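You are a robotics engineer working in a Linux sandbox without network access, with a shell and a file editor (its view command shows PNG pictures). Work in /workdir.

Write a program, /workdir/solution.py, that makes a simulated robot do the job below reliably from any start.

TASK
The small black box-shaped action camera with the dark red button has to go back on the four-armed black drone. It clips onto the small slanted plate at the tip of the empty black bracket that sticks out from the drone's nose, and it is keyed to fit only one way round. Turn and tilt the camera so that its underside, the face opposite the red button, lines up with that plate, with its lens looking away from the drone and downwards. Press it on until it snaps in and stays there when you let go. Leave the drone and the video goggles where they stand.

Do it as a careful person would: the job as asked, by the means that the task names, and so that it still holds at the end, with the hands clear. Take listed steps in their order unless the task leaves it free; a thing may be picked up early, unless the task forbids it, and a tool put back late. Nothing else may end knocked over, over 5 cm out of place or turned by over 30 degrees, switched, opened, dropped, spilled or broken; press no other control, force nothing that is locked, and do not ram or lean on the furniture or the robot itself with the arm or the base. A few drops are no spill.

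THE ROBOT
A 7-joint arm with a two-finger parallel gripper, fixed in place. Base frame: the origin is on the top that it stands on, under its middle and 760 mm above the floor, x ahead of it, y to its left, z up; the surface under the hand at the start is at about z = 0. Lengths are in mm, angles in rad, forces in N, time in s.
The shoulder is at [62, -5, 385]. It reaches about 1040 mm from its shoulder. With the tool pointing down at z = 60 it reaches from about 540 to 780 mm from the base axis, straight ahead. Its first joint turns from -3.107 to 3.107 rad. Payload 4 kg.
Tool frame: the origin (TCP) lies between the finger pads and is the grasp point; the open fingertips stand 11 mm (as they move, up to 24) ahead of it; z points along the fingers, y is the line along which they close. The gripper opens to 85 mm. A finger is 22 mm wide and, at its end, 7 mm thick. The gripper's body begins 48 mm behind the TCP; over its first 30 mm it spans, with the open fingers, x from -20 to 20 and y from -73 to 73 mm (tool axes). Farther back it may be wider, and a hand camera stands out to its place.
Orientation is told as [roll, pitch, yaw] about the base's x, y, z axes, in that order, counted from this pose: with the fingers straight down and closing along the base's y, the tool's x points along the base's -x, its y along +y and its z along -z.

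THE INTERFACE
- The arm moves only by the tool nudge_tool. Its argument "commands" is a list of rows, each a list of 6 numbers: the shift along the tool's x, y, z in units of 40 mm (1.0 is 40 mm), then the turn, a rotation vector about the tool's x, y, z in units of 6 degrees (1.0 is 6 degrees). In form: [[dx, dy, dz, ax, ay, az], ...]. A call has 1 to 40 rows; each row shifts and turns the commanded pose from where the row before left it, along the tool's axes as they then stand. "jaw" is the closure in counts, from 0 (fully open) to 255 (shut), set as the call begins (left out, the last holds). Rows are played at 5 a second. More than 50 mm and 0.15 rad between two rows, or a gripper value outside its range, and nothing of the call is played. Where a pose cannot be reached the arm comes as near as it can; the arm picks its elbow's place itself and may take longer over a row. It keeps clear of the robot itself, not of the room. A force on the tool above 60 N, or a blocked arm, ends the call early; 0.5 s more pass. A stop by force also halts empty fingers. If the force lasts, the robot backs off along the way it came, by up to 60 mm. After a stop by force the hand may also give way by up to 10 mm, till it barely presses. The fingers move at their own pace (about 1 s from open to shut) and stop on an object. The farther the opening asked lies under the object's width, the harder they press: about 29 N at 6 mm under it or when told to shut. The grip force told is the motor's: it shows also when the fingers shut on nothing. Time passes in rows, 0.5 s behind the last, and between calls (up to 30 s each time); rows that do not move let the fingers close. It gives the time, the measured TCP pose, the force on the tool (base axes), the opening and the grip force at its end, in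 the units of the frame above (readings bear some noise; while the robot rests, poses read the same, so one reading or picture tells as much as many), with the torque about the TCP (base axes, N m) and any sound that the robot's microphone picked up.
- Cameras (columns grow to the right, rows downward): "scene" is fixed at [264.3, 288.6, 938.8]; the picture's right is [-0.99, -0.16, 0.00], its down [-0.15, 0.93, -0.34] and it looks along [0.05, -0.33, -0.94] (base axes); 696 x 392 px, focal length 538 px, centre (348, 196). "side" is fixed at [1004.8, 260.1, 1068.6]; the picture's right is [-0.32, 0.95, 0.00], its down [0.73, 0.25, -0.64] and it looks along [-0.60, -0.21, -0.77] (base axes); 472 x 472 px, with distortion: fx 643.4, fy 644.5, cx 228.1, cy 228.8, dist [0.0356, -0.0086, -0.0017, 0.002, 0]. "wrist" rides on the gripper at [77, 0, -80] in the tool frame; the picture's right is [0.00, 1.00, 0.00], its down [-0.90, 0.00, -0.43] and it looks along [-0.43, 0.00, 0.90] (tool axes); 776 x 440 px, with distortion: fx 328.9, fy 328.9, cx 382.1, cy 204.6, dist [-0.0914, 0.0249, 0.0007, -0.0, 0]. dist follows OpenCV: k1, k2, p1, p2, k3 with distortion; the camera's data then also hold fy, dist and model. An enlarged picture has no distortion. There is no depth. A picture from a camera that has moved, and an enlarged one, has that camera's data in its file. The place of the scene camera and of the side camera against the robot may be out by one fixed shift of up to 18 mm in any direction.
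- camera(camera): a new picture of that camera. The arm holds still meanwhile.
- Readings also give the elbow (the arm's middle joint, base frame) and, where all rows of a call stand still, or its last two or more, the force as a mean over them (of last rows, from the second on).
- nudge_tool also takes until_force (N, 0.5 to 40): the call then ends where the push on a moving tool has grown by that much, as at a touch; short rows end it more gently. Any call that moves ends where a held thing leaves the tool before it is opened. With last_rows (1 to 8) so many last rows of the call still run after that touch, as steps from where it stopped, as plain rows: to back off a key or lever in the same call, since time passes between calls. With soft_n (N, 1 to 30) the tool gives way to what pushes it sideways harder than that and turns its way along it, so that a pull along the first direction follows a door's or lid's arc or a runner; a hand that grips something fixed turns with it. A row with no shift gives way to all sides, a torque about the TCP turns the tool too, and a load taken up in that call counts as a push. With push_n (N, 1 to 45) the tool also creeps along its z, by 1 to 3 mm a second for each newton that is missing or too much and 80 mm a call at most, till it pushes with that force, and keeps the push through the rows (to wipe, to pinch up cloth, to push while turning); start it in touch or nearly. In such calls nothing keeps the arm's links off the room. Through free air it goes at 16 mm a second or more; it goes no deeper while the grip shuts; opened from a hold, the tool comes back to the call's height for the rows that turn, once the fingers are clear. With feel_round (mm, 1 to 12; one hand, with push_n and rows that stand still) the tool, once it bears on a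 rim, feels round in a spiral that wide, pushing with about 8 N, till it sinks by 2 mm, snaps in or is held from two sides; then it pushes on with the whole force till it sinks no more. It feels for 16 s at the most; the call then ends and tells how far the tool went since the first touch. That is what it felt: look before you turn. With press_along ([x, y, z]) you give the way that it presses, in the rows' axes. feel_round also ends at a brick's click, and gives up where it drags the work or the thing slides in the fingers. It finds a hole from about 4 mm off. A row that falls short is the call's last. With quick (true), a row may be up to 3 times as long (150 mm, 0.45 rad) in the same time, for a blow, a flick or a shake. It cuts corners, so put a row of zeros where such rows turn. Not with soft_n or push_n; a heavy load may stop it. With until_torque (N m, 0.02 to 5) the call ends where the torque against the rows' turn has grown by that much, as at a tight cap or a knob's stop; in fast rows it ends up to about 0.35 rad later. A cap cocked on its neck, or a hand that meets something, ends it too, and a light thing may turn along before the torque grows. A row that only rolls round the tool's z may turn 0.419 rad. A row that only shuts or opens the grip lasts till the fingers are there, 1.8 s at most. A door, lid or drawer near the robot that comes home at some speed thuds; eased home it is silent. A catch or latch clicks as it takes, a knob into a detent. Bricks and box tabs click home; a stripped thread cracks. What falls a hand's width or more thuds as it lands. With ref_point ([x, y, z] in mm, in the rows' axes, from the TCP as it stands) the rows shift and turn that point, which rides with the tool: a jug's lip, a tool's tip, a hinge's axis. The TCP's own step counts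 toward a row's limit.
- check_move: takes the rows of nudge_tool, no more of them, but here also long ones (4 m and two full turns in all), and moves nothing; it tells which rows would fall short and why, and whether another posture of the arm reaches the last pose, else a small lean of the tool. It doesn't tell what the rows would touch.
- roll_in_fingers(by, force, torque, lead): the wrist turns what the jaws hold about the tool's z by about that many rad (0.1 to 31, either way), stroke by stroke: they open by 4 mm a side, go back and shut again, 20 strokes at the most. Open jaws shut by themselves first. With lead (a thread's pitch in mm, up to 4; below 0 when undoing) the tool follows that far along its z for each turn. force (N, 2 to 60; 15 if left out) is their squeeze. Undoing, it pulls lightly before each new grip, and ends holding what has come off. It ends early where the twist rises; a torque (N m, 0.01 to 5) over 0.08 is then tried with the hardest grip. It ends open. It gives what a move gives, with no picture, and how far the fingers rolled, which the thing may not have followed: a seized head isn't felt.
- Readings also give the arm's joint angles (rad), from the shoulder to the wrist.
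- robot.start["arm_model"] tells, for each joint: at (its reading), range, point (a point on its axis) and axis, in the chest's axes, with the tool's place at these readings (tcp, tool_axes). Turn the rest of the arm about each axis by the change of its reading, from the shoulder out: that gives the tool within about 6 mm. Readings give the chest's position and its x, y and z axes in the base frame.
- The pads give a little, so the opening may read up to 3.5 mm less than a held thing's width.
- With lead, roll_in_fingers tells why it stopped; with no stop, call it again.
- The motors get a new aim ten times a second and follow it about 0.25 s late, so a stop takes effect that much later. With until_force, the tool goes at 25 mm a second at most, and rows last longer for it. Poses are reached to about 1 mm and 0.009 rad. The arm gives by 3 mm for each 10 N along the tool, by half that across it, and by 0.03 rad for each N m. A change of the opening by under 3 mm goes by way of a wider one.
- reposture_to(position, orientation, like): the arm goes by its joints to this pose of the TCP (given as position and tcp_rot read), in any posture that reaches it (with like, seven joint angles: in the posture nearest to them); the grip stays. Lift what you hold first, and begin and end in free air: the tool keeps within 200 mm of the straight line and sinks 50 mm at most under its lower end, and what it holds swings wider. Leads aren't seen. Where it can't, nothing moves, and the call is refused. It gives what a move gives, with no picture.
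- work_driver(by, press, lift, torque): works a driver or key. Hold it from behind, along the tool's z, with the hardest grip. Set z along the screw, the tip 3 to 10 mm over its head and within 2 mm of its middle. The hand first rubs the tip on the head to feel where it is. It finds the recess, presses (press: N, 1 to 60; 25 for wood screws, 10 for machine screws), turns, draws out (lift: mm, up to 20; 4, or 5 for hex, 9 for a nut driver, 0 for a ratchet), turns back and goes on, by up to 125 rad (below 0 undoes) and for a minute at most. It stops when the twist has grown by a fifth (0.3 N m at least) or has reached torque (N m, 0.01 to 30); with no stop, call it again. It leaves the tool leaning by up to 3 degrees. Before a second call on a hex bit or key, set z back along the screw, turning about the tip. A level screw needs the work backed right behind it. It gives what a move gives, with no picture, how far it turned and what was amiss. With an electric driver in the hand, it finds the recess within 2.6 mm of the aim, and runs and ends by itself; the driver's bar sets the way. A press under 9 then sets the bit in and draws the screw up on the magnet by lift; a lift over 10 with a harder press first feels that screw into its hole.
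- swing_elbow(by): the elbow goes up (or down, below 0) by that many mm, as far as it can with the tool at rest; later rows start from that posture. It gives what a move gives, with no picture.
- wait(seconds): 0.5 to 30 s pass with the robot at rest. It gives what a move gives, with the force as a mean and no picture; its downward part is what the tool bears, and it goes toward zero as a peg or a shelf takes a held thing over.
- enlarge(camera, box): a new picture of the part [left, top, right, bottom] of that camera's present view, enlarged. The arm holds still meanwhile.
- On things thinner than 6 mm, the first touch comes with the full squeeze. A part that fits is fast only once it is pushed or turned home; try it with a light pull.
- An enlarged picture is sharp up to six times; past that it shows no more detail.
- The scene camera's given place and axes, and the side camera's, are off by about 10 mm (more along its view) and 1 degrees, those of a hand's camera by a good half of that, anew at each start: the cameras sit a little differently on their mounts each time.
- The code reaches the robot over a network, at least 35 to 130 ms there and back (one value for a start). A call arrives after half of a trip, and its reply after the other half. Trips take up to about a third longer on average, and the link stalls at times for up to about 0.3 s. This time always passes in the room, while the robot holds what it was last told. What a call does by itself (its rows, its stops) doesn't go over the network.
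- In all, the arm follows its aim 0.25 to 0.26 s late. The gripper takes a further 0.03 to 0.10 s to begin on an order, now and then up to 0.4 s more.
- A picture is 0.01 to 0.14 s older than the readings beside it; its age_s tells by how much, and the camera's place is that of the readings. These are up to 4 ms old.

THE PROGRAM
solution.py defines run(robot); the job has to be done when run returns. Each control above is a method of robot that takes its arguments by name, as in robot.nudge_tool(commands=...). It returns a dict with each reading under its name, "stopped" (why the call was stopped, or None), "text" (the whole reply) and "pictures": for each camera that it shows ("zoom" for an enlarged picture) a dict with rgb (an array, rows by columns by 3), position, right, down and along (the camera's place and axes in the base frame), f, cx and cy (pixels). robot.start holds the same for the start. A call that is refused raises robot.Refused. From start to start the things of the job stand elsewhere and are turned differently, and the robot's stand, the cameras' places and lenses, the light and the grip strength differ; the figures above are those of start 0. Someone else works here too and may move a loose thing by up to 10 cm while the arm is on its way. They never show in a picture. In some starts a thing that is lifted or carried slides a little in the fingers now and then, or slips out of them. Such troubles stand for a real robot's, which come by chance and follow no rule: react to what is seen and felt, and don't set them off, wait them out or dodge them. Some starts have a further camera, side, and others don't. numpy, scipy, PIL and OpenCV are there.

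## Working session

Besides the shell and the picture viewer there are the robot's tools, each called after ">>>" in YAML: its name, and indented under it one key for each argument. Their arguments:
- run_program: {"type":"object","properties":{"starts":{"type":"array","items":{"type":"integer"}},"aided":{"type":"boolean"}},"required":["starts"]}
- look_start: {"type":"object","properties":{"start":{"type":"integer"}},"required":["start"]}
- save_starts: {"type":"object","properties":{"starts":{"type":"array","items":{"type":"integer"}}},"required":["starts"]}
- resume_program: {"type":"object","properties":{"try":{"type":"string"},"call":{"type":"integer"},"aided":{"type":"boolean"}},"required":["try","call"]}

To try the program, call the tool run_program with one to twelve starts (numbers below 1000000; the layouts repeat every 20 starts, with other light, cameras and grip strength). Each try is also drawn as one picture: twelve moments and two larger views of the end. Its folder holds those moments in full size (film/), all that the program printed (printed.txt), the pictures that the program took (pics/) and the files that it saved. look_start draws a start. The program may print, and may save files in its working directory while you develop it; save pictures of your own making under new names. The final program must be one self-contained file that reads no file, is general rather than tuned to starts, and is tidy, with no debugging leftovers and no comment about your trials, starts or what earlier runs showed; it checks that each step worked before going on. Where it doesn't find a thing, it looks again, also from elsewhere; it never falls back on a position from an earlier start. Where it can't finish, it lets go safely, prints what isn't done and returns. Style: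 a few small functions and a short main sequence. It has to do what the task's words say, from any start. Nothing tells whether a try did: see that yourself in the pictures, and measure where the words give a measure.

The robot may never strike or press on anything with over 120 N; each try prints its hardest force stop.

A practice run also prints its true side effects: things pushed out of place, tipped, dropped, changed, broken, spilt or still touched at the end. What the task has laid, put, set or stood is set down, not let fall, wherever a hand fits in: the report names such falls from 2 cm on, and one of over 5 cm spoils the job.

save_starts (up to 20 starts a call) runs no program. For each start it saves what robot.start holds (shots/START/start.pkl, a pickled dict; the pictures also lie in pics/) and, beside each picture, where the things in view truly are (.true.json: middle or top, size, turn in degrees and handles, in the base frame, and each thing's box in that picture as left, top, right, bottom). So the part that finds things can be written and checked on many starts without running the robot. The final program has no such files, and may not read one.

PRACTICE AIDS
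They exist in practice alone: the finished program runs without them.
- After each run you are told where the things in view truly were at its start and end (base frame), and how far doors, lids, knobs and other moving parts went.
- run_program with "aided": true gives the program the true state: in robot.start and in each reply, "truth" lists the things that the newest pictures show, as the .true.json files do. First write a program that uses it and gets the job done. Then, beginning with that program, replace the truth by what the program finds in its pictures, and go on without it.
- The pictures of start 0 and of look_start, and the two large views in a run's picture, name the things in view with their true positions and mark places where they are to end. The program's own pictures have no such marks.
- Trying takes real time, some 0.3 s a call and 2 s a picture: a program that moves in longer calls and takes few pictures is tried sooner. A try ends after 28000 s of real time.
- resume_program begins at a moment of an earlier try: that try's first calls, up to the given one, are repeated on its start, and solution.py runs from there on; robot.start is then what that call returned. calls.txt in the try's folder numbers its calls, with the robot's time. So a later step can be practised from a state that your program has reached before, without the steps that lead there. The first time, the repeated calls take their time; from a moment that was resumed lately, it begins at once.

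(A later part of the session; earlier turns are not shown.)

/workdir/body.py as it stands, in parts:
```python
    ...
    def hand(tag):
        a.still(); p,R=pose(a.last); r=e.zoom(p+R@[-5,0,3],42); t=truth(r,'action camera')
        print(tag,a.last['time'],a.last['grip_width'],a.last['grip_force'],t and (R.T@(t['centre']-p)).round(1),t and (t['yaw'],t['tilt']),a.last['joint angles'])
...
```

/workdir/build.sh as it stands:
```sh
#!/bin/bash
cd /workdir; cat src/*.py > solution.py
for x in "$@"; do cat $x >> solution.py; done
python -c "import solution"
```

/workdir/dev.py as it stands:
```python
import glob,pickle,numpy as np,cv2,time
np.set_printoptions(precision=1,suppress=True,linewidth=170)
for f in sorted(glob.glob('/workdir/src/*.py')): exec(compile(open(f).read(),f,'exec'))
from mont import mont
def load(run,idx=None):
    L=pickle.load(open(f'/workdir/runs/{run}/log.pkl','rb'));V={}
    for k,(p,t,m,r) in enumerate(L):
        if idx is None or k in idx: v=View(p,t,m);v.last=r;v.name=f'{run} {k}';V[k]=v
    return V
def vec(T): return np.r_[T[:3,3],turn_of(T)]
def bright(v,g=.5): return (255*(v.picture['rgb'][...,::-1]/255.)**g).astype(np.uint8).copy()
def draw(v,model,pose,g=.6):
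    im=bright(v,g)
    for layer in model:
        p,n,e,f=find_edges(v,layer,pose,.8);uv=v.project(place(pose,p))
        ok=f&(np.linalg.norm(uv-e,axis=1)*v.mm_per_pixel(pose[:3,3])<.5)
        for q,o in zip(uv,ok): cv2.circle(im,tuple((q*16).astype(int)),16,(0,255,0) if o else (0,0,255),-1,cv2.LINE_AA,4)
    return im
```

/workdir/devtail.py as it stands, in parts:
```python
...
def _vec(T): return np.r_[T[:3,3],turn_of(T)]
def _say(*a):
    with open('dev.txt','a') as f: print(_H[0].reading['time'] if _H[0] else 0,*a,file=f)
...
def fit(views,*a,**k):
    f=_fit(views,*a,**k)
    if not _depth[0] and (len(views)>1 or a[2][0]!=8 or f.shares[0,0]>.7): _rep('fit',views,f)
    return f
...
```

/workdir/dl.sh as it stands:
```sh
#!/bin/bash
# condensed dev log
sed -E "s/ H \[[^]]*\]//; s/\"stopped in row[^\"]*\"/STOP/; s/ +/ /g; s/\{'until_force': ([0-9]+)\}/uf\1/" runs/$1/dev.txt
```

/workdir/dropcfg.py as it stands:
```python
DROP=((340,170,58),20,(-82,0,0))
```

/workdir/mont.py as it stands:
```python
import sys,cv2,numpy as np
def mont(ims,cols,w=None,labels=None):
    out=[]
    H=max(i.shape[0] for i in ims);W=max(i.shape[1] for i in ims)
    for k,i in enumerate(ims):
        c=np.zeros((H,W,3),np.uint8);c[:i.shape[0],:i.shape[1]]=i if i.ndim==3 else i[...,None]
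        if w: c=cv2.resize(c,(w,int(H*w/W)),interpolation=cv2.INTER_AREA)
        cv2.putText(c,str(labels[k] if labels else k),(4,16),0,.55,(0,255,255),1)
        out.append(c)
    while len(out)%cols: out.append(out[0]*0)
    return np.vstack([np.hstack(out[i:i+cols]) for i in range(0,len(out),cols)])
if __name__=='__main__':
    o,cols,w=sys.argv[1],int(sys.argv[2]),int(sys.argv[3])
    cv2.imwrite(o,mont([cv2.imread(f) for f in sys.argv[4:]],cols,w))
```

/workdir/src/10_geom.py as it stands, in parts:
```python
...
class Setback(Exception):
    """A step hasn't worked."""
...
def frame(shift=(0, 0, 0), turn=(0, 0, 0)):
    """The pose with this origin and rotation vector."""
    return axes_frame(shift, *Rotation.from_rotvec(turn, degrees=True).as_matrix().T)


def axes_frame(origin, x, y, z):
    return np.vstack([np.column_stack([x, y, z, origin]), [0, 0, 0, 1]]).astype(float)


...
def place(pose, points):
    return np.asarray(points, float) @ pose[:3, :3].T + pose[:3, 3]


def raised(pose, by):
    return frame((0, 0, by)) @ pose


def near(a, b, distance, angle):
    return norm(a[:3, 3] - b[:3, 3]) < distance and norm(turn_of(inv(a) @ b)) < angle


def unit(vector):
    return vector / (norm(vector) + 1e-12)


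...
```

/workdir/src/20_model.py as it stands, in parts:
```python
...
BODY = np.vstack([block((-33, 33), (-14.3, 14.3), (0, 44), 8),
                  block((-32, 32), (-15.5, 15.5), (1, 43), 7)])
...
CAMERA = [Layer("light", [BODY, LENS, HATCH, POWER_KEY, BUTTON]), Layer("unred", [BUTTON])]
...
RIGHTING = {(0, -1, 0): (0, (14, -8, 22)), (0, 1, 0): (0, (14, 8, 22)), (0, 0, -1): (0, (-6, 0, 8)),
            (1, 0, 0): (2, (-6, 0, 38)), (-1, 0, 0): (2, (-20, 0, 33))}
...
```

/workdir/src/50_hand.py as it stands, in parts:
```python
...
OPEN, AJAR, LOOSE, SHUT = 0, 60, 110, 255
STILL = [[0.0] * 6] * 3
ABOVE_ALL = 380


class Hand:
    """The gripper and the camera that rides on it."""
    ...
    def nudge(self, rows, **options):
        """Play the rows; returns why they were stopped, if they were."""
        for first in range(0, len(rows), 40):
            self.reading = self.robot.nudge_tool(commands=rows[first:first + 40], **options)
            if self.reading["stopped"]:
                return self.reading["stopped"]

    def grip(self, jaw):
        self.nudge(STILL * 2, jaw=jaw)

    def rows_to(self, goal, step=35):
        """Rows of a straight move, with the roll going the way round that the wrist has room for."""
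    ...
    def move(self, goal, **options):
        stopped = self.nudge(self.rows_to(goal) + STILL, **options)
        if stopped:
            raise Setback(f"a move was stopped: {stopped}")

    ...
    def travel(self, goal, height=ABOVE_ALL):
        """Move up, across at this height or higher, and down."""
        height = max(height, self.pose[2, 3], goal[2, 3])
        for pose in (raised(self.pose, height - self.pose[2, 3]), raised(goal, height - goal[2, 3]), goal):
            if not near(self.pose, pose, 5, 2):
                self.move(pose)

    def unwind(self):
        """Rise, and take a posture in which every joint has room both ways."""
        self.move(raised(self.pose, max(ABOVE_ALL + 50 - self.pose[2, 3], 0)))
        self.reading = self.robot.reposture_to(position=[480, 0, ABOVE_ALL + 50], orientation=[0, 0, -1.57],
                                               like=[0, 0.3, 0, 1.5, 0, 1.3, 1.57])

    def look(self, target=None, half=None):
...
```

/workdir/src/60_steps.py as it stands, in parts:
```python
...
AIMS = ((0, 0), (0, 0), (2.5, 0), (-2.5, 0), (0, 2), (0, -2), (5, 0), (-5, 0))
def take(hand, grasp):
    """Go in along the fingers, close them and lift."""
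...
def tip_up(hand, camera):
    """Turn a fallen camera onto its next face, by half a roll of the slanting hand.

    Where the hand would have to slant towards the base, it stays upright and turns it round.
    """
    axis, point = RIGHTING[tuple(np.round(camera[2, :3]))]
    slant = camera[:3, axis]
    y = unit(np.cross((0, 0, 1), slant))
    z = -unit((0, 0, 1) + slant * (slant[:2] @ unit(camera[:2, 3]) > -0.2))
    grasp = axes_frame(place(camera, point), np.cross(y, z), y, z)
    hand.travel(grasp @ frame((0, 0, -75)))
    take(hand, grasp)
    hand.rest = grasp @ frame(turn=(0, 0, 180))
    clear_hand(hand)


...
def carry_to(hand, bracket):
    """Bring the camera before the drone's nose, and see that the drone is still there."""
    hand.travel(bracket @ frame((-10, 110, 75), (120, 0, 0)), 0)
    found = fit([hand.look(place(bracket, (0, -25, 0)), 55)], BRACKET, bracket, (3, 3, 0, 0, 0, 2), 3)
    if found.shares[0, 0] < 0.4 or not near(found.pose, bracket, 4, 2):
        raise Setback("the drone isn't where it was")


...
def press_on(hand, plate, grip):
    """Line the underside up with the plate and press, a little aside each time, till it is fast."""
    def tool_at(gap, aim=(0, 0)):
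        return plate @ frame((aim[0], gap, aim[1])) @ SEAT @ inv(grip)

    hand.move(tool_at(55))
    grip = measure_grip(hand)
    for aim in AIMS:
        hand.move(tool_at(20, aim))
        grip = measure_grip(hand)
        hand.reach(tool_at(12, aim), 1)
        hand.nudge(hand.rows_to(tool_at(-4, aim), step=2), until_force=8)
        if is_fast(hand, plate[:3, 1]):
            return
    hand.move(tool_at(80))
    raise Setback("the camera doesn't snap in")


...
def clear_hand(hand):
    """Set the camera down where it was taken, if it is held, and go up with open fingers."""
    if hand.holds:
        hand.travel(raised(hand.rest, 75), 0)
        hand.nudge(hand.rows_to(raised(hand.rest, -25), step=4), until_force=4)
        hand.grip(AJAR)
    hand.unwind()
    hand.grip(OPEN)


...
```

>>> resume_program:
  try: "020_start40"
  call: 57

```text
start 40: the program ran to its end; ended at 276 s after 71 calls; force stops 0; side effects: none; picture: runs/021_start40/film.png
truly, at the start (base frame, mm): camera tilt mount middle [557.0, -110.0, 145.0], turned to -0.0 degrees (shut 0.0, open 45.0); goggles top strap middle [602.0, -3.0, 41.0]; front left motor middle [787.0, -88.0, 210.0], turned to -0.0 degrees (shut 0.0, open 360.0); goggles head pad middle [590.0, 47.0, 4.0], turned -171.0 degrees; camera power button middle [384.0, 180.0, 24.0], slid to -0.0 (shut 0.0, open 1.0); first goggles side strap middle [674.0, 34.0, 18.0]; front right motor middle [327.0, -87.0, 210.0], turned to -0.0 degrees (shut 0.0, open 360.0); second goggles side strap middle [511.0, 2.0, 17.0]; camera record button middle [330.0, 180.0, 46.0], slid to -0.0 (shut 0.0, open 1.0); action camera middle [350.0, 175.0, 23.0], turned 0.0 degrees; video receiver middle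 [756.0, 40.0, 10.0], turned -156.0 degrees; second receiver stub antenna middle [721.0, -13.0, 12.0], turned to -0.0 degrees (shut 0.0, open 90.0); goggles antenna middle [671.0, -168.0, 125.0], turned -170.0 degrees; video goggles middle [615.0, -107.0, 43.0], turned -170.0 degrees; transmitter calibrate button middle [407.0, -94.0, 57.0], slid to -0.0 (shut 0.0, open 1.0); transmitter beeper button middle [393.0, -90.0, 57.0], slid to -0.0 (shut 0.0, open 1.0)
truly, at the end (base frame, mm): camera tilt mount middle [557.0, -110.0, 145.0], turned to -0.0 degrees (shut 0.0, open 45.0); camera record button middle [577.0, -59.0, 146.0], slid to -0.0 (shut 0.0, open 1.0); action camera middle [557.0, -81.0, 142.0], turned 180.0 degrees; camera power button middle [523.0, -81.0, 146.0], slid to -0.0 (shut 0.0, open 1.0); goggles top strap middle [602.0, -3.0, 41.0]; second goggles side strap middle [511.0, 2.0, 17.0]; goggles head pad middle [590.0, 47.0, 4.0], turned -171.0 degrees; front right motor middle [327.0, -87.0, 210.0], turned to 0.0 degrees (shut 0.0, open 360.0); front left motor middle [787.0, -88.0, 210.0], turned to 0.0 degrees (shut 0.0, open 360.0); goggles antenna middle [671.0, -168.0, 125.0], turned -170.0 degrees; video goggles middle [615.0, -107.0, 43.0], turned -170.0 degrees; first goggles side strap middle [674.0, 34.0, 18.0]; goggles menu button middle [614.0, -175.0, 83.0], slid to -0.0 (shut 0.0, open 1.0); goggles band up button middle [626.0, -173.0, 83.0], slid to -0.0 (shut 0.0, open 1.0); goggles channel up button middle [637.0, -170.0, 83.0], slid to -0.0 (shut 0.0, open 1.0); goggles power button middle [649.0, -168.0, 83.0], slid to -0.0 (shut 0.0, open 1.0)
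truly, parts that move: camera tilt mount turns from 0 (shut) to 45 (open) degrees: -0 at the start, -0 to -0 on the way, -0 at the end; front left motor turns from 0 (shut) to 360 (open) degrees: -0 at the start, -0 to -0 on the way, 0 at the end; camera power button slides from 0 (shut) to 1 (open) mm: -0 at the start, -0 to -0 on the way, -0 at the end; front right motor turns from 0 (shut) to 360 (open) degrees: -0 at the start, -0 to -0 on the way, 0 at the end; camera record button slides from 0 (shut) to 1 (open) mm: -0 at the start, -0 to -0 on the way, -0 at the end; second receiver stub antenna turns from 0 (shut) to 90 (open) degrees: -0 at the start, -0 to -0 on the way, -0 at the end; transmitter calibrate button slides from 0 (shut) to 1 (open) mm: -0 at the start, -0 to -0 on the way, -0 at the end; transmitter beeper button slides from 0 (shut) to 1 (open) mm: -0 at the start, -0 to -0 on the way, -0 at the end
The camera is on the drone.
```

```bash
cd /workdir && ./dl.sh 021_start40 | grep -v -E "^[0-9.]+ fit" | cut -c1-150 | head -40
```

```text
139.7 spot [[358.0, 124.0, 0.0], [420.0, -392.0, 0.0], [434.0, -444.0, 0.0], [590.0, 52.0, 0.0]]
168.5 best [3, 4, 5, 6] [355.4 119.9 -0.3 0. -0.1 5.3] [[98, 98], [96, 98], [94, 92], [94, 93]]
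184.3 spot [[558.0, -108.0, 0.0], [558.0, -274.0, 180.0], [542.0, 34.0, 72.0], [684.0, 20.0, -84.0]]
193.3 best [10] [ 557.7 -105.7 146. 0. 0. 0.2] [[82, 100]]
206.8 best [10, 11, 12] [ 557.2 -113.7 145.7 -0.3 0.3 0.4] [[59], [79], [75]]
218.3 reach [344.4 118.1 72.9] [[0.8, -0.4, 0.5]]
221.2 nudge 5 uf8 [344.0, 118.4, 33.7] F [0.3, -0.5, 0.1] w 65.2 []
221.2 reach [344.4 118.1 32.9] [[0.4, 0.4, -0.8]]
225.2 best [14] [356.7 118. 59.7 0.1 -0.6 5.1] [[67, 83]]
225.2 held [-0.3 0.2 -0.4] 30.7 19.9
241.8 best [16] [ 560.8 -56.5 142.3 9.4 -122.6 -122.2] [[59, 81]]
241.8 held [-0.7 6.6 8.4] 30.7 19.5
248.0 best [17] [ 556.2 -84.4 142.4 0.8 -127. -126.2] [[53, 67]]
248.0 held [-0.5 6. 8.6] 30.7 20.1
254.5 reach [569.2 -52.8 143.6] [[0.2, 0.0, 0.4]]
256.8 nudge 8 uf8 [569.8, -65.9, 144.5] F [-0.1, 4.0, -1.7] w 30.7 ['heard: snap']
262.4 fast True [2.9, 0.3, -1.5, -4.27] [569.7, -65.9, 144.5]
```

```bash
cd /workdir && cat > droptail.py <<'E'


_run2=run
ATTEMPTS=1
def run(robot):
    robot.start={**robot.start,**robot.camera(camera='wrist')}
    h=Hand(robot);h.grip(SHUT)
    def at(y,z): return frame((344,178.5+SIDE*y,z),(0,180,0))
    h.move(at(-45,110));h.move(at(-45,58));h.nudge(h.rows_to(at(12,58),step=4));h.move(at(0,200));h.grip(OPEN)
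    robot.start={**h.reading,**robot.camera(camera='wrist')}
    _run2(robot)
E
echo 'SIDE=1' > dropcfg.py; ./build.sh devtail.py droptail.py dropcfg.py
```

```text
(no output)
```

>>> resume_program:
  try: "015_start40"
  call: 45

```text
start 40: the program ran to its end; ended at 271 s after 79 calls; force stops 0; side effects: none; picture: runs/022_start40/film.png
truly, at the start (base frame, mm): camera tilt mount middle [557.0, -110.0, 145.0], turned to -0.0 degrees (shut 0.0, open 45.0); goggles top strap middle [602.0, -3.0, 41.0]; front left motor middle [787.0, -88.0, 210.0], turned to -0.0 degrees (shut 0.0, open 360.0); goggles head pad middle [590.0, 47.0, 4.0], turned -171.0 degrees; camera power button middle [384.0, 180.0, 24.0], slid to -0.0 (shut 0.0, open 1.0); first goggles side strap middle [674.0, 34.0, 18.0]; front right motor middle [327.0, -87.0, 210.0], turned to -0.0 degrees (shut 0.0, open 360.0); second goggles side strap middle [511.0, 2.0, 17.0]; camera record button middle [330.0, 180.0, 46.0], slid to -0.0 (shut 0.0, open 1.0); action camera middle [350.0, 175.0, 23.0], turned 0.0 degrees; video receiver middle [756.0, 40.0, 10.0], turned -156.0 degrees; second receiver stub antenna middle [721.0, -13.0, 12.0], turned to -0.0 degrees (shut 0.0, open 90.0); goggles antenna middle [671.0, -168.0, 125.0], turned -170.0 degrees; video goggles middle [615.0, -107.0, 43.0], turned -170.0 degrees; transmitter calibrate button middle [407.0, -94.0, 57.0], slid to -0.0 (shut 0.0, open 1.0); transmitter beeper button middle [393.0, -90.0, 57.0], slid to -0.0 (shut 0.0, open 1.0)
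truly, at the end (base frame, mm): camera tilt mount middle [557.0, -110.0, 145.0], turned to -0.0 degrees (shut 0.0, open 45.0); camera record button middle [577.0, -59.0, 146.0], slid to -0.0 (shut 0.0, open 1.0); action camera middle [557.0, -81.0, 142.0], turned 180.0 degrees; camera power button middle [523.0, -81.0, 146.0], slid to -0.0 (shut 0.0, open 1.0); goggles top strap middle [602.0, -3.0, 41.0]; second goggles side strap middle [511.0, 2.0, 17.0]; front right motor middle [327.0, -87.0, 210.0], turned to 0.0 degrees (shut 0.0, open 360.0); goggles head pad middle [590.0, 47.0, 4.0], turned -171.0 degrees; front left motor middle [787.0, -88.0, 210.0], turned to 0.0 degrees (shut 0.0, open 360.0); goggles antenna middle [671.0, -168.0, 125.0], turned -170.0 degrees; video goggles middle [615.0, -107.0, 43.0], turned -170.0 degrees; first goggles side strap middle [674.0, 34.0, 18.0]; goggles menu button middle [614.0, -175.0, 83.0], slid to -0.0 (shut 0.0, open 1.0); goggles band up button middle [626.0, -173.0, 83.0], slid to -0.0 (shut 0.0, open 1.0); goggles channel up button middle [637.0, -170.0, 83.0], slid to -0.0 (shut 0.0, open 1.0); goggles power button middle [649.0, -168.0, 83.0], slid to -0.0 (shut 0.0, open 1.0)
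truly, parts that move: camera tilt mount turns from 0 (shut) to 45 (open) degrees: -0 at the start, -0 to -0 on the way, -0 at the end; front left motor turns from 0 (shut) to 360 (open) degrees: -0 at the start, -0 to -0 on the way, 0 at the end; camera power button slides from 0 (shut) to 1 (open) mm: -0 at the start, -0 to -0 on the way, -0 at the end; front right motor turns from 0 (shut) to 360 (open) degrees: -0 at the start, -0 to -0 on the way, 0 at the end; camera record button slides from 0 (shut) to 1 (open) mm: -0 at the start, -0 to -0 on the way, -0 at the end; second receiver stub antenna turns from 0 (shut) to 90 (open) degrees: -0 at the start, -0 to -0 on the way, -0 at the end; transmitter calibrate button slides from 0 (shut) to 1 (open) mm: -0 at the start, -0 to -0 on the way, -0 at the end; transmitter beeper button slides from 0 (shut) to 1 (open) mm: -0 at the start, -0 to -0 on the way, -0 at the end
The camera is on the drone.
```

```bash
cd /workdir && ./dl.sh 022_start40 | grep -v -E "^[0-9.]+ fit" | cut -c1-150 | head -40
```

```text
131.7 spot [[352.0, 226.0, 0.0], [420.0, -392.0, 0.0], [590.0, 52.0, 0.0], [434.0, -444.0, 0.0]]
161.3 best [3, 4, 5, 6] [351.8 219.8 0. 0. 0.1 -1.7] [[99, 100], [89, 98], [92, 94], [97, 95]]
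176.1 spot [[558.0, -110.0, 0.0], [558.0, -274.0, 180.0], [540.0, 32.0, 76.0], [648.0, -176.0, 176.0]]
186.3 best [10] [ 557.5 -105.6 146.3 0. 0. 0.5] [[81, 100]]
200.7 best [10, 11, 12] [ 557. -113.6 146.2 -0.1 0.4 0.7] [[61], [79], [74]]
212.2 reach [341.1 219.1 73.3] [[0.2, 0.3, -0.0]]
215.0 nudge 5 uf8 [341.5, 219.3, 33.4] F [-0.1, 0.6, 0.6] w 65.5 []
215.0 reach [341. 219.1 33.3] [[-0.4, 0.2, -0.1]]
219.0 best [14] [350.9 218.5 60.3 0.1 -0.1 -1.3] [[68, 85]]
219.0 held [ 0.8 -0.3 -0.3] 30.7 19.8
234.4 best [16] [ 558. -51.6 143.1 3.9 -124.9 -125.3] [[60, 76]]
234.4 held [-0.3 2.1 3.4] 30.7 19.9
240.7 best [17] [ 556.3 -84.9 144.1 0.5 -126.5 -126.4] [[60, 68]]
240.7 held [-0.2 2.2 3.5] 30.7 19.7
248.0 reach [567.7 -56.3 144.3] [[-0.0, 0.1, -0.5]]
250.4 nudge 9 uf8 [568.1, -69.3, 144.4] F [0.4, 4.5, 0.8] w 30.7 ['heard: snap']
257.6 fast True [2.86, 2.07, -0.14, -1.63, -4.02] [568.0, -69.3, 144.4]
```

```bash
cd /workdir && cat > droptail.py <<'E'


_run2=run
ATTEMPTS=1
def run(robot):
    robot.start={**robot.start,**robot.camera(camera='wrist')}
    h=Hand(robot);_H[0]=h
    cam=frame((350.2,178,0))
    for slant,point,yaw in STEPS:
        slant=cam[:3,:3]@slant
        y=unit(np.cross((0,0,1),slant));z=-unit((0,0,1)+slant)
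        g=axes_frame(place(cam,point),np.cross(y,z),y,z)
        h.travel(g@frame((0,0,-75)));take(h,g)
        o=frame(g[:3,3]);h.rest=o@frame(turn=(0,0,yaw))@inv(o)@g@frame(turn=(0,0,180))
        cam=h.rest@inv(g)@cam;cam=raised(cam,-place(cam,BODY)[:,2].min())
        clear_hand(h);_say('laid',_vec(cam))
    robot.start={**h.reading,**robot.camera(camera='wrist')}
    _run2(robot)
E
echo 'STEPS=[((1,0,0),(-6,0,38),0),((0,-1,0),(14,-8,22),0)]' > dropcfg.py; ./build.sh devtail.py droptail.py dropcfg.py
```

```text
(no output)
```

>>> resume_program:
  try: "015_start40"
  call: 45

```text
start 40: the program ran to its end; ended at 511 s after 171 calls; force stops 0; side effects: none; picture: runs/023_start40/film.png
truly, at the start (base frame, mm): camera tilt mount middle [557.0, -110.0, 145.0], turned to -0.0 degrees (shut 0.0, open 45.0); goggles top strap middle [602.0, -3.0, 41.0]; front left motor middle [787.0, -88.0, 210.0], turned to -0.0 degrees (shut 0.0, open 360.0); goggles head pad middle [590.0, 47.0, 4.0], turned -171.0 degrees; camera power button middle [384.0, 180.0, 24.0], slid to -0.0 (shut 0.0, open 1.0); first goggles side strap middle [674.0, 34.0, 18.0]; front right motor middle [327.0, -87.0, 210.0], turned to -0.0 degrees (shut 0.0, open 360.0); second goggles side strap middle [511.0, 2.0, 17.0]; camera record button middle [330.0, 180.0, 46.0], slid to -0.0 (shut 0.0, open 1.0); action camera middle [350.0, 175.0, 23.0], turned 0.0 degrees; video receiver middle [756.0, 40.0, 10.0], turned -156.0 degrees; second receiver stub antenna middle [721.0, -13.0, 12.0], turned to -0.0 degrees (shut 0.0, open 90.0); goggles antenna middle [671.0, -168.0, 125.0], turned -170.0 degrees; video goggles middle [615.0, -107.0, 43.0], turned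 -170.0 degrees; transmitter calibrate button middle [407.0, -94.0, 57.0], slid to -0.0 (shut 0.0, open 1.0); transmitter beeper button middle [393.0, -90.0, 57.0], slid to -0.0 (shut 0.0, open 1.0)
truly, at the end (base frame, mm): camera tilt mount middle [557.0, -110.0, 145.0], turned to -0.0 degrees (shut 0.0, open 45.0); camera record button middle [577.0, -59.0, 146.0], slid to -0.0 (shut 0.0, open 1.0); action camera middle [557.0, -81.0, 142.0], turned 180.0 degrees; camera power button middle [523.0, -81.0, 146.0], slid to -0.0 (shut 0.0, open 1.0); goggles top strap middle [602.0, -3.0, 41.0]; second goggles side strap middle [511.0, 2.0, 17.0]; front right motor middle [327.0, -87.0, 210.0], turned to -0.0 degrees (shut 0.0, open 360.0); goggles head pad middle [590.0, 47.0, 4.0], turned -171.0 degrees; front left motor middle [787.0, -88.0, 210.0], turned to -0.0 degrees (shut 0.0, open 360.0); goggles antenna middle [671.0, -168.0, 125.0], turned -170.0 degrees; video goggles middle [615.0, -107.0, 43.0], turned -170.0 degrees; first goggles side strap middle [674.0, 34.0, 18.0]; goggles menu button middle [614.0, -175.0, 83.0], slid to -0.0 (shut 0.0, open 1.0); goggles band up button middle [626.0, -173.0, 83.0], slid to -0.0 (shut 0.0, open 1.0); goggles channel up button middle [637.0, -170.0, 83.0], slid to -0.0 (shut 0.0, open 1.0); transmitter calibrate button middle [407.0, -94.0, 57.0], slid to -0.0 (shut 0.0, open 1.0)
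truly, parts that move: camera tilt mount turns from 0 (shut) to 45 (open) degrees: -0 at the start, -0 to -0 on the way, -0 at the end; front left motor turns from 0 (shut) to 360 (open) degrees: -0 at the start, -0 to -0 on the way, -0 at the end; camera power button slides from 0 (shut) to 1 (open) mm: -0 at the start, -0 to -0 on the way, -0 at the end; front right motor turns from 0 (shut) to 360 (open) degrees: -0 at the start, -0 to -0 on the way, -0 at the end; camera record button slides from 0 (shut) to 1 (open) mm: -0 at the start, -0 to -0 on the way, -0 at the end; second receiver stub antenna turns from 0 (shut) to 90 (open) degrees: -0 at the start, -0 to -0 on the way, -0 at the end; transmitter calibrate button slides from 0 (shut) to 1 (open) mm: -0 at the start, -0 to -0 on the way, -0 at the end; transmitter beeper button slides from 0 (shut) to 1 (open) mm: -0 at the start, -0 to -0 on the way, -0 at the end
The camera is on the drone.
```

```bash
cd /workdir && ./dl.sh 023_start40 | grep -v -E "^[0-9.]+ fit" | cut -c1-150 | head -45
```

```text
108.1 reach [372.5 178. 66.3] [[0.3, 0.8, -0.3]]
111.0 nudge 5 uf8 [345.4, 177.9, 38.2] F [0.0, 0.2, -0.2] w 65.3 []
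111.0 reach [344.2 178. 38. ] [[-0.7, -0.1, -1.0]]
127.4 nudge 25 uf4 [344.2, 178.0, 33.4] F [-0.9, -0.4, 0.2] w 30.8 [STOP]
142.0 laid [ 306.2 178. 33. -127.3 0. -127.3]
152.9 reach [328.2 214.3 75.3] [[-0.5, 0.1, -0.2]]
155.7 nudge 5 uf8 [328.4, 184.9, 47.1] F [-0.4, -0.3, -0.5] w 65.4 []
155.7 reach [328.2 186. 47. ] [[0.8, -0.2, 0.7]]
172.7 nudge 26 uf4 [328.4, 186.6, 24.1] F [1.1, 0.0, 0.5] w 46.4 []
185.2 laid [350.2 172. 15.5 -69.3 -69.3 69.3]
199.4 spot [[332.0, 170.0, 0.0], [420.0, -392.0, 0.0], [320.0, 198.0, 0.0], [590.0, 52.0, 0.0]]
229.8 best [3, 4, 5, 6] [351.7 171.7 15.7 -68.7 -69.6 69.3] [[95, 90], [95, 44], [91, 0], [90, 0]]
242.9 reach [329.5 213.6 52.2] [[0.0, -0.3, 0.0]]
245.7 nudge 5 uf8 [329.4, 185.0, 24.4] F [0.7, 0.1, 0.6] w 65.1 []
245.7 reach [329.7 185.5 23.8] [[0.7, 0.3, -0.1]]
260.6 nudge 26 uf4 [329.9, 185.1, 47.1] F [0.0, 0.7, 0.9] w 46.2 [STOP]
282.2 spot [[316.0, 174.0, 0.0], [414.0, -394.0, 0.0], [428.0, -446.0, 0.0], [590.0, 48.0, 0.0]]
311.7 best [10, 11, 12, 13] [ 307.1 176.5 33. -127.1 -0.4 -126.8] [[95, 0], [67, 0], [89, 43], [87, 57]]
327.6 reach [373.4 177.1 55.2] [[0.0, 0.1, -0.6]]
330.4 nudge 5 uf8 [344.9, 176.9, 27.1] F [-0.4, 0.2, 1.1] w 64.6 []
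330.4 reach [345.1 176.8 26.9] [[0.2, 0.1, -0.0]]
346.3 nudge 26 uf4 [344.3, 176.9, 38.1] F [-0.4, 0.6, 0.0] w 31.0 [STOP]
371.1 spot [[346.0, 176.0, 0.0], [414.0, -394.0, 0.0], [588.0, 46.0, 0.0], [790.0, -2.0, 0.0]]
399.6 best [17, 18, 19, 20] [350.3 177.1 -0.7 0. 0.2 0.8] [[99, 98], [95, 96], [91, 94], [95, 89]]
414.6 spot [[558.0, -108.0, 0.0], [558.0, -274.0, 180.0], [538.0, 32.0, 76.0], [684.0, 16.0, -88.0]]
425.4 best [24] [ 557.7 -105.3 145.7 0. 0. 0.4] [[82, 100]]
439.5 best [24, 25, 26] [ 557. -113.4 146. -0.6 -0. 0.8] [[56], [80], [61]]
451.3 reach [340. 175.4 72.5] [[0.4, -0.1, 0.3]]
454.1 nudge 5 uf8 [339.7, 175.4, 32.3] F [0.2, -0.4, -0.5] w 65.4 []
454.1 reach [339.9 175.4 32.5] [[0.2, -0.0, 0.2]]
458.1 best [28] [351.5 173.8 60.6 0.3 -0.2 0.9] [[68, 89]]
458.1 held [-0.1 -0.9 -0.6] 30.7 20.4
474.6 best [30] [ 556.7 -51. 141.8 2.8 -126.7 -125.1] [[57, 62]]
474.6 held [-1.1 0.7 1.8] 30.7 19.9
482.1 best [31] [ 555.8 -85. 142.3 0.7 -127.7 -126.2] [[51, 69]]
482.1 held [-1.1 1. 1.9] 30.7 20.0
488.7 reach [568.4 -57.3 143.6] [[-0.4, 0.4, -0.4]]
491.2 nudge 9 uf8 [568.2, -70.8, 144.5] F [0.4, 4.4, 0.2] w 30.7 ['heard: snap']
496.9 fast True [1.99, 0.78, -1.38, -4.22] [568.1, -70.8, 144.4]
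```

```bash
cd /workdir && echo 'STEPS=[((1,0,0),(-6,0,38),0),((0,-1,0),(14,-8,22),48)]' > dropcfg.py; ./build.sh devtail.py droptail.py dropcfg.py
```

```text
(no output)
```

>>> resume_program:
  try: "015_start40"
  call: 45

```text
start 40: the program ran to its end; ended at 687 s after 245 calls; force stops 0; side effects: none; picture: runs/024_start40/film.png
truly, at the start (base frame, mm): camera tilt mount middle [557.0, -110.0, 145.0], turned to -0.0 degrees (shut 0.0, open 45.0); goggles top strap middle [602.0, -3.0, 41.0]; front left motor middle [787.0, -88.0, 210.0], turned to -0.0 degrees (shut 0.0, open 360.0); goggles head pad middle [590.0, 47.0, 4.0], turned -171.0 degrees; camera power button middle [384.0, 180.0, 24.0], slid to -0.0 (shut 0.0, open 1.0); first goggles side strap middle [674.0, 34.0, 18.0]; front right motor middle [327.0, -87.0, 210.0], turned to -0.0 degrees (shut 0.0, open 360.0); second goggles side strap middle [511.0, 2.0, 17.0]; camera record button middle [330.0, 180.0, 46.0], slid to -0.0 (shut 0.0, open 1.0); action camera middle [350.0, 175.0, 23.0], turned 0.0 degrees; video receiver middle [756.0, 40.0, 10.0], turned -156.0 degrees; second receiver stub antenna middle [721.0, -13.0, 12.0], turned to -0.0 degrees (shut 0.0, open 90.0); goggles antenna middle [671.0, -168.0, 125.0], turned -170.0 degrees; video goggles middle [615.0, -107.0, 43.0], turned -170.0 degrees; transmitter calibrate button middle [407.0, -94.0, 57.0], slid to -0.0 (shut 0.0, open 1.0); transmitter beeper button middle [393.0, -90.0, 57.0], slid to -0.0 (shut 0.0, open 1.0)
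truly, at the end (base frame, mm): camera tilt mount middle [557.0, -110.0, 145.0], turned to 0.1 degrees (shut 0.0, open 45.0); camera record button middle [577.0, -59.0, 146.0], slid to -0.0 (shut 0.0, open 1.0); action camera middle [557.0, -81.0, 142.0], turned 180.0 degrees; camera power button middle [523.0, -81.0, 146.0], slid to -0.0 (shut 0.0, open 1.0); goggles top strap middle [602.0, -3.0, 41.0]; second goggles side strap middle [511.0, 2.0, 17.0]; front right motor middle [327.0, -87.0, 210.0], turned to 0.0 degrees (shut 0.0, open 360.0); goggles head pad middle [590.0, 47.0, 4.0], turned -171.0 degrees; front left motor middle [787.0, -88.0, 210.0], turned to 0.0 degrees (shut 0.0, open 360.0); goggles antenna middle [671.0, -168.0, 125.0], turned -170.0 degrees; video goggles middle [615.0, -107.0, 43.0], turned -170.0 degrees; first goggles side strap middle [674.0, 34.0, 18.0]; goggles menu button middle [614.0, -175.0, 83.0], slid to -0.0 (shut 0.0, open 1.0); goggles band up button middle [626.0, -173.0, 83.0], slid to -0.0 (shut 0.0, open 1.0); goggles channel up button middle [637.0, -170.0, 83.0], slid to -0.0 (shut 0.0, open 1.0); goggles power button middle [649.0, -168.0, 83.0], slid to -0.0 (shut 0.0, open 1.0)
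truly, parts that move: camera tilt mount turns from 0 (shut) to 45 (open) degrees: -0 at the start, -0 to 0.4 on the way, 0.1 at the end; front left motor turns from 0 (shut) to 360 (open) degrees: -0 at the start, -0 to -0 on the way, 0 at the end; camera power button slides from 0 (shut) to 1 (open) mm: -0 at the start, -0 to -0 on the way, -0 at the end; front right motor turns from 0 (shut) to 360 (open) degrees: -0 at the start, -0 to -0 on the way, 0 at the end; camera record button slides from 0 (shut) to 1 (open) mm: -0 at the start, -0 to -0 on the way, -0 at the end; second receiver stub antenna turns from 0 (shut) to 90 (open) degrees: -0 at the start, -0 to -0 on the way, -0 at the end; transmitter calibrate button slides from 0 (shut) to 1 (open) mm: -0 at the start, -0 to -0 on the way, -0 at the end; transmitter beeper button slides from 0 (shut) to 1 (open) mm: -0 at the start, -0 to -0 on the way, -0 at the end
The camera is on the drone.
```

```bash
cd /workdir && ./dl.sh 024_start40 | grep -v -E "^[0-9.]+ (fit|reach|nudge 5 uf8)" | cut -c1-150 | head -36
```

```text
127.6 nudge 25 uf4 [343.6, 178.5, 28.8] F [0.8, -0.6, -0.3] w 30.8 [STOP]
142.3 laid [ 306.2 178. 33. -127.3 0. -127.3]
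174.2 nudge 26 uf4 [329.3, 186.1, 27.8] F [0.4, -0.9, -1.7] w 46.4 [STOP]
185.5 laid [ 353.3 193. 15.5 -39.5 -102.8 102.8]
199.7 spot [[344.0, 176.0, 0.0], [420.0, -392.0, 0.0], [326.0, 200.0, 0.0], [590.0, 52.0, 0.0]]
229.0 best [3, 4, 5, 6] [ 356.8 193.2 15. -39.6 -102.9 102.2] [[96, 90], [90, 0], [91, 0], [96, 50]]
260.4 nudge 26 uf4 [331.2, 187.3, 23.1] F [0.6, -0.1, 0.1] w 46.4 [STOP]
281.3 spot [[320.0, 190.0, 0.0], [412.0, -394.0, 0.0], [308.0, 218.0, 0.0], [588.0, 44.0, 0.0]]
310.6 best [10, 11, 12, 13] [306.1 179.7 16.1 -85.1 33.2 -32.1] [[95, 93], [84, 12], [99, 15], [77, 31]]
343.9 nudge 26 uf4 [331.6, 185.3, 56.3] F [-0.3, -1.1, 1.1] w 46.4 [STOP]
368.1 spot [[312.0, 194.0, 0.0], [416.0, -394.0, 0.0], [590.0, 48.0, 0.0], [428.0, -446.0, 0.0]]
396.2 best [17, 18, 19, 20] [336.6 212.4 32.6 38.2 -84. 38.2] [[96, 0], [77, 5], [86, 0], [90, 38]]
426.1 nudge 26 uf4 [312.0, 183.3, 27.4] F [-0.2, -0.5, -0.1] w 41.9 [STOP]
456.1 spot [[294.0, 176.0, 0.0], [414.0, -394.0, 0.0], [428.0, -446.0, 0.0], [588.0, 46.0, 0.0]]
485.6 best [24, 25, 26, 27] [288.7 154.4 32.4 -98.4 -44.3 -98.8] [[97, 0], [96, 48], [93, 46], [87, 3]]
516.6 nudge 25 uf4 [314.2, 181.7, 40.8] F [0.5, 0.3, -0.6] w 30.9 [STOP]
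540.3 spot [[308.0, 182.0, 0.0], [412.0, -394.0, 0.0], [588.0, 44.0, 0.0], [792.0, -4.0, 0.0]]
570.2 best [31, 32, 33, 34] [315. 183.2 -0.4 -0.1 0.1 48.5] [[96, 100], [87, 95], [93, 92], [89, 98]]
584.5 spot [[558.0, -108.0, 0.0], [558.0, -276.0, 180.0], [540.0, 34.0, 72.0], [684.0, 20.0, -84.0]]
594.1 best [38] [ 557.9 -105.6 145.8 0. 0. 0.1] [[82, 100]]
608.3 best [38, 39, 40] [ 557.1 -113.6 145.8 0.3 0. 0.5] [[56], [79], [74]]
630.2 best [42] [315.5 180.9 60.1 0.2 -0.2 48.7] [[67, 97]]
630.2 held [ 1.2 -0.3 -0.3] 30.9 19.7
647.9 best [44] [ 568.8 -66.5 142.3 21. -115.8 -116.3] [[59, 39]]
647.9 held [ 1.9 15.5 20.4] 30.9 19.8
655.7 best [45] [ 556.2 -83.6 142.9 -0.8 -127.1 -127.2] [[60, 42]]
655.7 held [ 1.7 15.1 19.6] 30.9 19.6
665.4 nudge 9 uf8 [570.8, -57.4, 145.0] F [2.2, 4.0, -1.0] w 30.9 ['heard: snap']
672.6 fast True [2.38, 1.83, 0.6, -2.1, -3.12] [570.8, -57.4, 144.8]
677.5 nudge 6 {} [570.0, 6.7, 145.2] F [-0.3, 0.0, -0.4] w 48.5 ['out of reach, approached as far as the arm can: row 3 (row 3: joint 6 at its end (1 
```

```bash
cd /workdir && ./dl.sh 024_start40 | tail -3 | cut -c1-330; cat > t10.py <<'E'
from dev import *
for r in ['024_start40']+['015_start%d'%s for s in range(40,50)]+['014_start%d'%s for s in (31,37,38,39)]:
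    L=pickle.load(open(f'/workdir/runs/{r}/log.pkl','rb'))
    print(r,np.round(L[-2][3]['joint angles'],2).tolist(),np.round(L[-2][3]['elbow']).tolist())
E
python t10.py
echo 'STEPS=[((1,0,0),(-6,0,38),90),((0,1,0),(14,8,22),20)]' > dropcfg.py; ./build.sh devtail.py droptail.py dropcfg.py
```

```text
672.6 fast True [2.38, 1.83, 0.6, -2.1, -3.12] [570.8, -57.4, 144.8]
677.5 nudge 6 {} [570.0, 6.7, 145.2] F [-0.3, 0.0, -0.4] w 48.5 ['out of reach, approached as far as the arm can: row 3 (row 3: joint 6 at its end (1 is at the shoulder); short by 8.0 mm and 0.0 rad)']
686.4 fit [46] [ 556.8 -104. 144.4 -0.5 126.4 128.1] [[68, 100]]
024_start40 [0.52, 1.7, 0.52, 0.56, 0.61, 2.01, -0.67] [427.0, 199.0, 326.0]
015_start40 [0.97, 1.84, 1.27, 1.14, -0.06, 1.39, -0.38] [296.0, 329.0, 267.0]
015_start41 [0.95, 1.85, 1.29, 1.07, -0.08, 1.46, -0.37] [303.0, 322.0, 263.0]
015_start42 [0.91, 1.85, 1.32, 1.02, -0.11, 1.51, -0.34] [314.0, 315.0, 259.0]
015_start43 [1.02, 1.86, 1.31, 1.21, -0.1, 1.3, -0.34] [279.0, 337.0, 256.0]
015_start44 [1.0, 1.65, 0.88, 1.39, 0.33, 1.26, -0.73] [292.0, 349.0, 349.0]
015_start45 [0.96, 1.83, 1.29, 1.1, -0.08, 1.43, -0.35] [301.0, 324.0, 268.0]
015_start46 [0.86, 1.84, 1.28, 0.93, -0.06, 1.61, -0.38] [333.0, 299.0, 267.0]
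015_start47 [1.02, 1.88, 1.32, 1.21, -0.11, 1.31, -0.34] [278.0, 338.0, 252.0]
015_start48 [1.02, 1.87, 1.3, 1.21, -0.09, 1.31, -0.36] [278.0, 337.0, 252.0]
015_start49 [1.04, 1.85, 1.3, 1.25, -0.1, 1.26, -0.34] [274.0, 342.0, 264.0]
014_start31 [0.86, 1.84, 1.28, 0.96, -0.07, 1.58, -0.38] [333.0, 298.0, 268.0]
014_start37 [1.01, 1.83, 1.24, 1.22, -0.03, 1.28, -0.39] [282.0, 339.0, 273.0]
014_start38 [1.0, 1.86, 1.31, 1.17, -0.11, 1.36, -0.34] [285.0, 333.0, 260.0]
014_start39 [1.01, 1.65, 0.89, 1.4, 0.32, 1.25, -0.73] [286.0, 352.0, 347.0]
```

>>> resume_program:
  try: "015_start40"
  call: 45

```text
start 40: the program ran to its end; ended at 496 s after 174 calls; force stops 0; side effects: none; picture: runs/025_start40/film.png
truly, at the start (base frame, mm): camera tilt mount middle [557.0, -110.0, 145.0], turned to -0.0 degrees (shut 0.0, open 45.0); goggles top strap middle [602.0, -3.0, 41.0]; front left motor middle [787.0, -88.0, 210.0], turned to -0.0 degrees (shut 0.0, open 360.0); goggles head pad middle [590.0, 47.0, 4.0], turned -171.0 degrees; camera power button middle [384.0, 180.0, 24.0], slid to -0.0 (shut 0.0, open 1.0); first goggles side strap middle [674.0, 34.0, 18.0]; front right motor middle [327.0, -87.0, 210.0], turned to -0.0 degrees (shut 0.0, open 360.0); second goggles side strap middle [511.0, 2.0, 17.0]; camera record button middle [330.0, 180.0, 46.0], slid to -0.0 (shut 0.0, open 1.0); action camera middle [350.0, 175.0, 23.0], turned 0.0 degrees; video receiver middle [756.0, 40.0, 10.0], turned -156.0 degrees; second receiver stub antenna middle [721.0, -13.0, 12.0], turned to -0.0 degrees (shut 0.0, open 90.0); goggles antenna middle [671.0, -168.0, 125.0], turned -170.0 degrees; video goggles middle [615.0, -107.0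, 43.0], turned -170.0 degrees; transmitter calibrate button middle [407.0, -94.0, 57.0], slid to -0.0 (shut 0.0, open 1.0); transmitter beeper button middle [393.0, -90.0, 57.0], slid to -0.0 (shut 0.0, open 1.0)
truly, at the end (base frame, mm): camera tilt mount middle [557.0, -110.0, 145.0], turned to 0.1 degrees (shut 0.0, open 45.0); camera record button middle [577.0, -59.0, 146.0], slid to -0.0 (shut 0.0, open 1.0); action camera middle [557.0, -81.0, 142.0], turned 180.0 degrees; camera power button middle [523.0, -81.0, 147.0], slid to -0.0 (shut 0.0, open 1.0); goggles top strap middle [602.0, -3.0, 41.0]; second goggles side strap middle [511.0, 2.0, 17.0]; front right motor middle [327.0, -87.0, 210.0], turned to 0.0 degrees (shut 0.0, open 360.0); goggles head pad middle [590.0, 47.0, 4.0], turned -171.0 degrees; front left motor middle [787.0, -88.0, 210.0], turned to 0.0 degrees (shut 0.0, open 360.0); goggles antenna middle [671.0, -168.0, 125.0], turned -170.0 degrees; video goggles middle [615.0, -107.0, 43.0], turned -170.0 degrees; first goggles side strap middle [674.0, 34.0, 18.0]; goggles menu button middle [614.0, -175.0, 83.0], slid to -0.0 (shut 0.0, open 1.0); goggles band up button middle [626.0, -173.0, 83.0], slid to -0.0 (shut 0.0, open 1.0); goggles channel up button middle [637.0, -170.0, 83.0], slid to -0.0 (shut 0.0, open 1.0); goggles power button middle [649.0, -168.0, 83.0], slid to -0.0 (shut 0.0, open 1.0)
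truly, parts that move: camera tilt mount turns from 0 (shut) to 45 (open) degrees: -0 at the start, -0 to 0.1 on the way, 0.1 at the end; front left motor turns from 0 (shut) to 360 (open) degrees: -0 at the start, -0 to -0 on the way, 0 at the end; camera power button slides from 0 (shut) to 1 (open) mm: -0 at the start, -0 to -0 on the way, -0 at the end; front right motor turns from 0 (shut) to 360 (open) degrees: -0 at the start, -0 to -0 on the way, 0 at the end; camera record button slides from 0 (shut) to 1 (open) mm: -0 at the start, -0 to -0 on the way, -0 at the end; second receiver stub antenna turns from 0 (shut) to 90 (open) degrees: -0 at the start, -0 to -0 on the way, -0 at the end; transmitter calibrate button slides from 0 (shut) to 1 (open) mm: -0 at the start, -0 to -0 on the way, -0 at the end; transmitter beeper button slides from 0 (shut) to 1 (open) mm: -0 at the start, -0 to -0 on the way, -0 at the end
The camera is on the drone.
```

```bash
cd /workdir && ./dl.sh 025_start40 | grep -v -E "^[0-9.]+ (fit|reach|nudge 5 uf8|spot)" | cut -c1-130 | head -24
```

```text
126.6 nudge 26 uf4 [344.7, 177.9, 29.4] F [0.5, -0.3, -2.1] w 30.6 [STOP]
139.1 laid [344.2 140. 33. -69.3 -69.3 -69.3]
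142.2 nudge 16 {} [414.6, 139.9, 429.5] F [0.0, 0.4, 1.0] w 85.2 ['out of reach, approached as far as the arm can: row 12 (row 12:
142.2 short [ 405.2 162. 429.7 -0. -135. -0. ] [ -6.8 -22.1 -6.5 -0.4 -6.4 12.7] [0.017, 0.703, -0.504, 1.059, 0.012, 2.053, 2.407
166.4 nudge 26 uf4 [352.5, 162.4, 29.5] F [0.4, -0.4, 0.0] w 46.4 [STOP]
172.5 nudge 15 {} [352.6, 161.1, 411.9] F [-0.4, -0.1, -0.5] w 64.9 ['out of reach, approached as far as the arm can: row 12 (row 
172.5 short [352.5 162.4 430. 157.1 27.4 -65.2] [12.6 1.2 13. 0. 0.1 0. ] [0.375, 0.644, -0.119, 1.225, -0.042, 2.054, -0.161]
180.3 laid [331.5 177.9 15.5 89. 15.7 15.7]
223.7 best [3, 4, 5, 6] [327.2 178.9 19.6 90. 8.8 23.3] [[87, 84], [77, 2], [72, 34], [88, 80]]
256.9 nudge 26 uf4 [347.1, 163.0, 53.8] F [-1.6, 0.4, 0.7] w 46.6 [STOP]
309.6 best [10, 11, 12, 13] [343.5 137.2 33.2 -54.1 -77.4 -54.3] [[97, 0], [89, 60], [93, 3], [92, 0]]
341.2 nudge 26 uf4 [330.5, 172.1, 37.7] F [-0.4, 0.6, -0.3] w 30.8 [STOP]
390.4 best [17, 18, 19, 20] [328.7 177.6 -0. 0. -0.5 110.3] [[100, 98], [84, 93], [93, 96], [95, 96]]
412.9 best [24] [ 557.5 -105.6 146.3 0. 0. 0.1] [[83, 100]]
426.1 best [24, 25, 26] [ 557.1 -113.8 146.1 0.1 0.6 0.2] [[47], [80], [48]]
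446.2 best [28] [329.7 176. 60.1 0.4 -0.4 110.6] [[67, 97]]
446.2 held [ 1.5 -0.7 -0.2] 31.0 19.8
459.1 best [30] [ 556.6 -51.6 143.4 2.3 -126.1 -125.2] [[59, 68]]
459.1 held [-0. 1.3 2.5] 31.0 19.4
465.7 best [31] [ 556.2 -84.1 143.2 -0.6 -127.2 -126.9] [[55, 68]]
465.7 held [-0.1 1.2 2.4] 31.0 19.8
474.4 nudge 9 uf8 [568.4, -69.9, 144.6] F [-0.9, 6.6, -2.9] w 31.0 ['heard: snap']
483.0 fast True [5.07, 3.77, 2.16, 0.57, -2.15, -4.21] [568.3, -69.9, 144.6]
```

```bash
cd /workdir && python - <<'E'
p='src/60_steps.py';s=open(p).read()
s=s.replace("RIGHTING[tuple(np.round(camera[2, :3]))]","RIGHTING[max(RIGHTING, key=camera[2, :3].dot)]")
s=s.replace('''    hand.move(tool_at(80))
    raise Setback("the camera doesn't snap in")''','''    raise Setback("the camera doesn't snap in")''')
s=s.replace('''    if hand.holds:
        hand.travel(raised(hand.rest, 75), 0)
''','''    if hand.holds:
        hand.move(hand.pose @ frame((0, 0, -50)))
        hand.travel(raised(hand.rest, 75), CARRYING)
''')
s=s.replace('"""Set the camera down where it was taken, if it is held, and go up with open fingers."""','"""Set the camera down where it was taken, if it is held, and go up with open fingers."""')
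open(p,'w').write(s)
p='src/50_hand.py';s=open(p).read()
s=s.replace("ABOVE_ALL = 380\n","CARRYING, ABOVE_ALL = 200, 380                  # heights of the tool\n")
s=s.replace('''        self.reading = self.robot.reposture_to(position=[480, 0, ABOVE_ALL + 50], orientation=[0, 0, -1.57],
                                               like=[0, 0.3, 0, 1.5, 0, 1.3, 1.57])
''','''        with contextlib.suppress(self.robot.Refused):
            self.reading = self.robot.reposture_to(position=[480, 0, ABOVE_ALL + 50], orientation=[0, 0, -1.57],
                                                   like=[0, 0.3, 0, 1.5, 0, 1.3, 1.57])
''')
open(p,'w').write(s)
p='src/60_steps.py';s=open(p).read()
s=s.replace("(120, 0, 0)), 0)","(120, 0, 0)), CARRYING)")
open(p,'w').write(s)
E
cat > t10.py <<'E'
from dev import *
rng=np.random.default_rng(0);acc=bad=n=0
for s in (40,41,42,43,48):
    v=load('015_start%d'%s,[13])[13]
    true=fit([v],CAMERA,frame((350,178.3,0)),(5,5,.3,0,0,5),5).pose
    for k in range(40):
        d=rng.uniform(3,40);a=rng.uniform(0,7)
        g=true@frame((d*np.cos(a),d*np.sin(a),0),(0,0,rng.uniform(-25,25)*(k%2)))
        f=fit([v],CAMERA,g,(5,5,.3,0,0,5),5);n+=1
        if f.shares.min()>=.6:
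            acc+=1;bad+=not near(f.pose,true,1.5,1.5)
print(n,acc,bad)
E
python t10.py
cat > failtail.py <<'E'


_isf=is_fast;_po=press_on;_n=[0]
def press_on(hand,plate,grip):
    _n[0]+=1
    global AIMS
    keep=AIMS
    if _n[0]==1: AIMS=((6,0),(0,-6))
    try: return _po(hand,plate,grip)
    finally: AIMS=keep
_run2=run
def run(robot):
    robot.start={**robot.start,**robot.camera(camera='wrist')}
    _run2(robot)
E
./build.sh devtail.py failtail.py
```

```text
200 30 0
```

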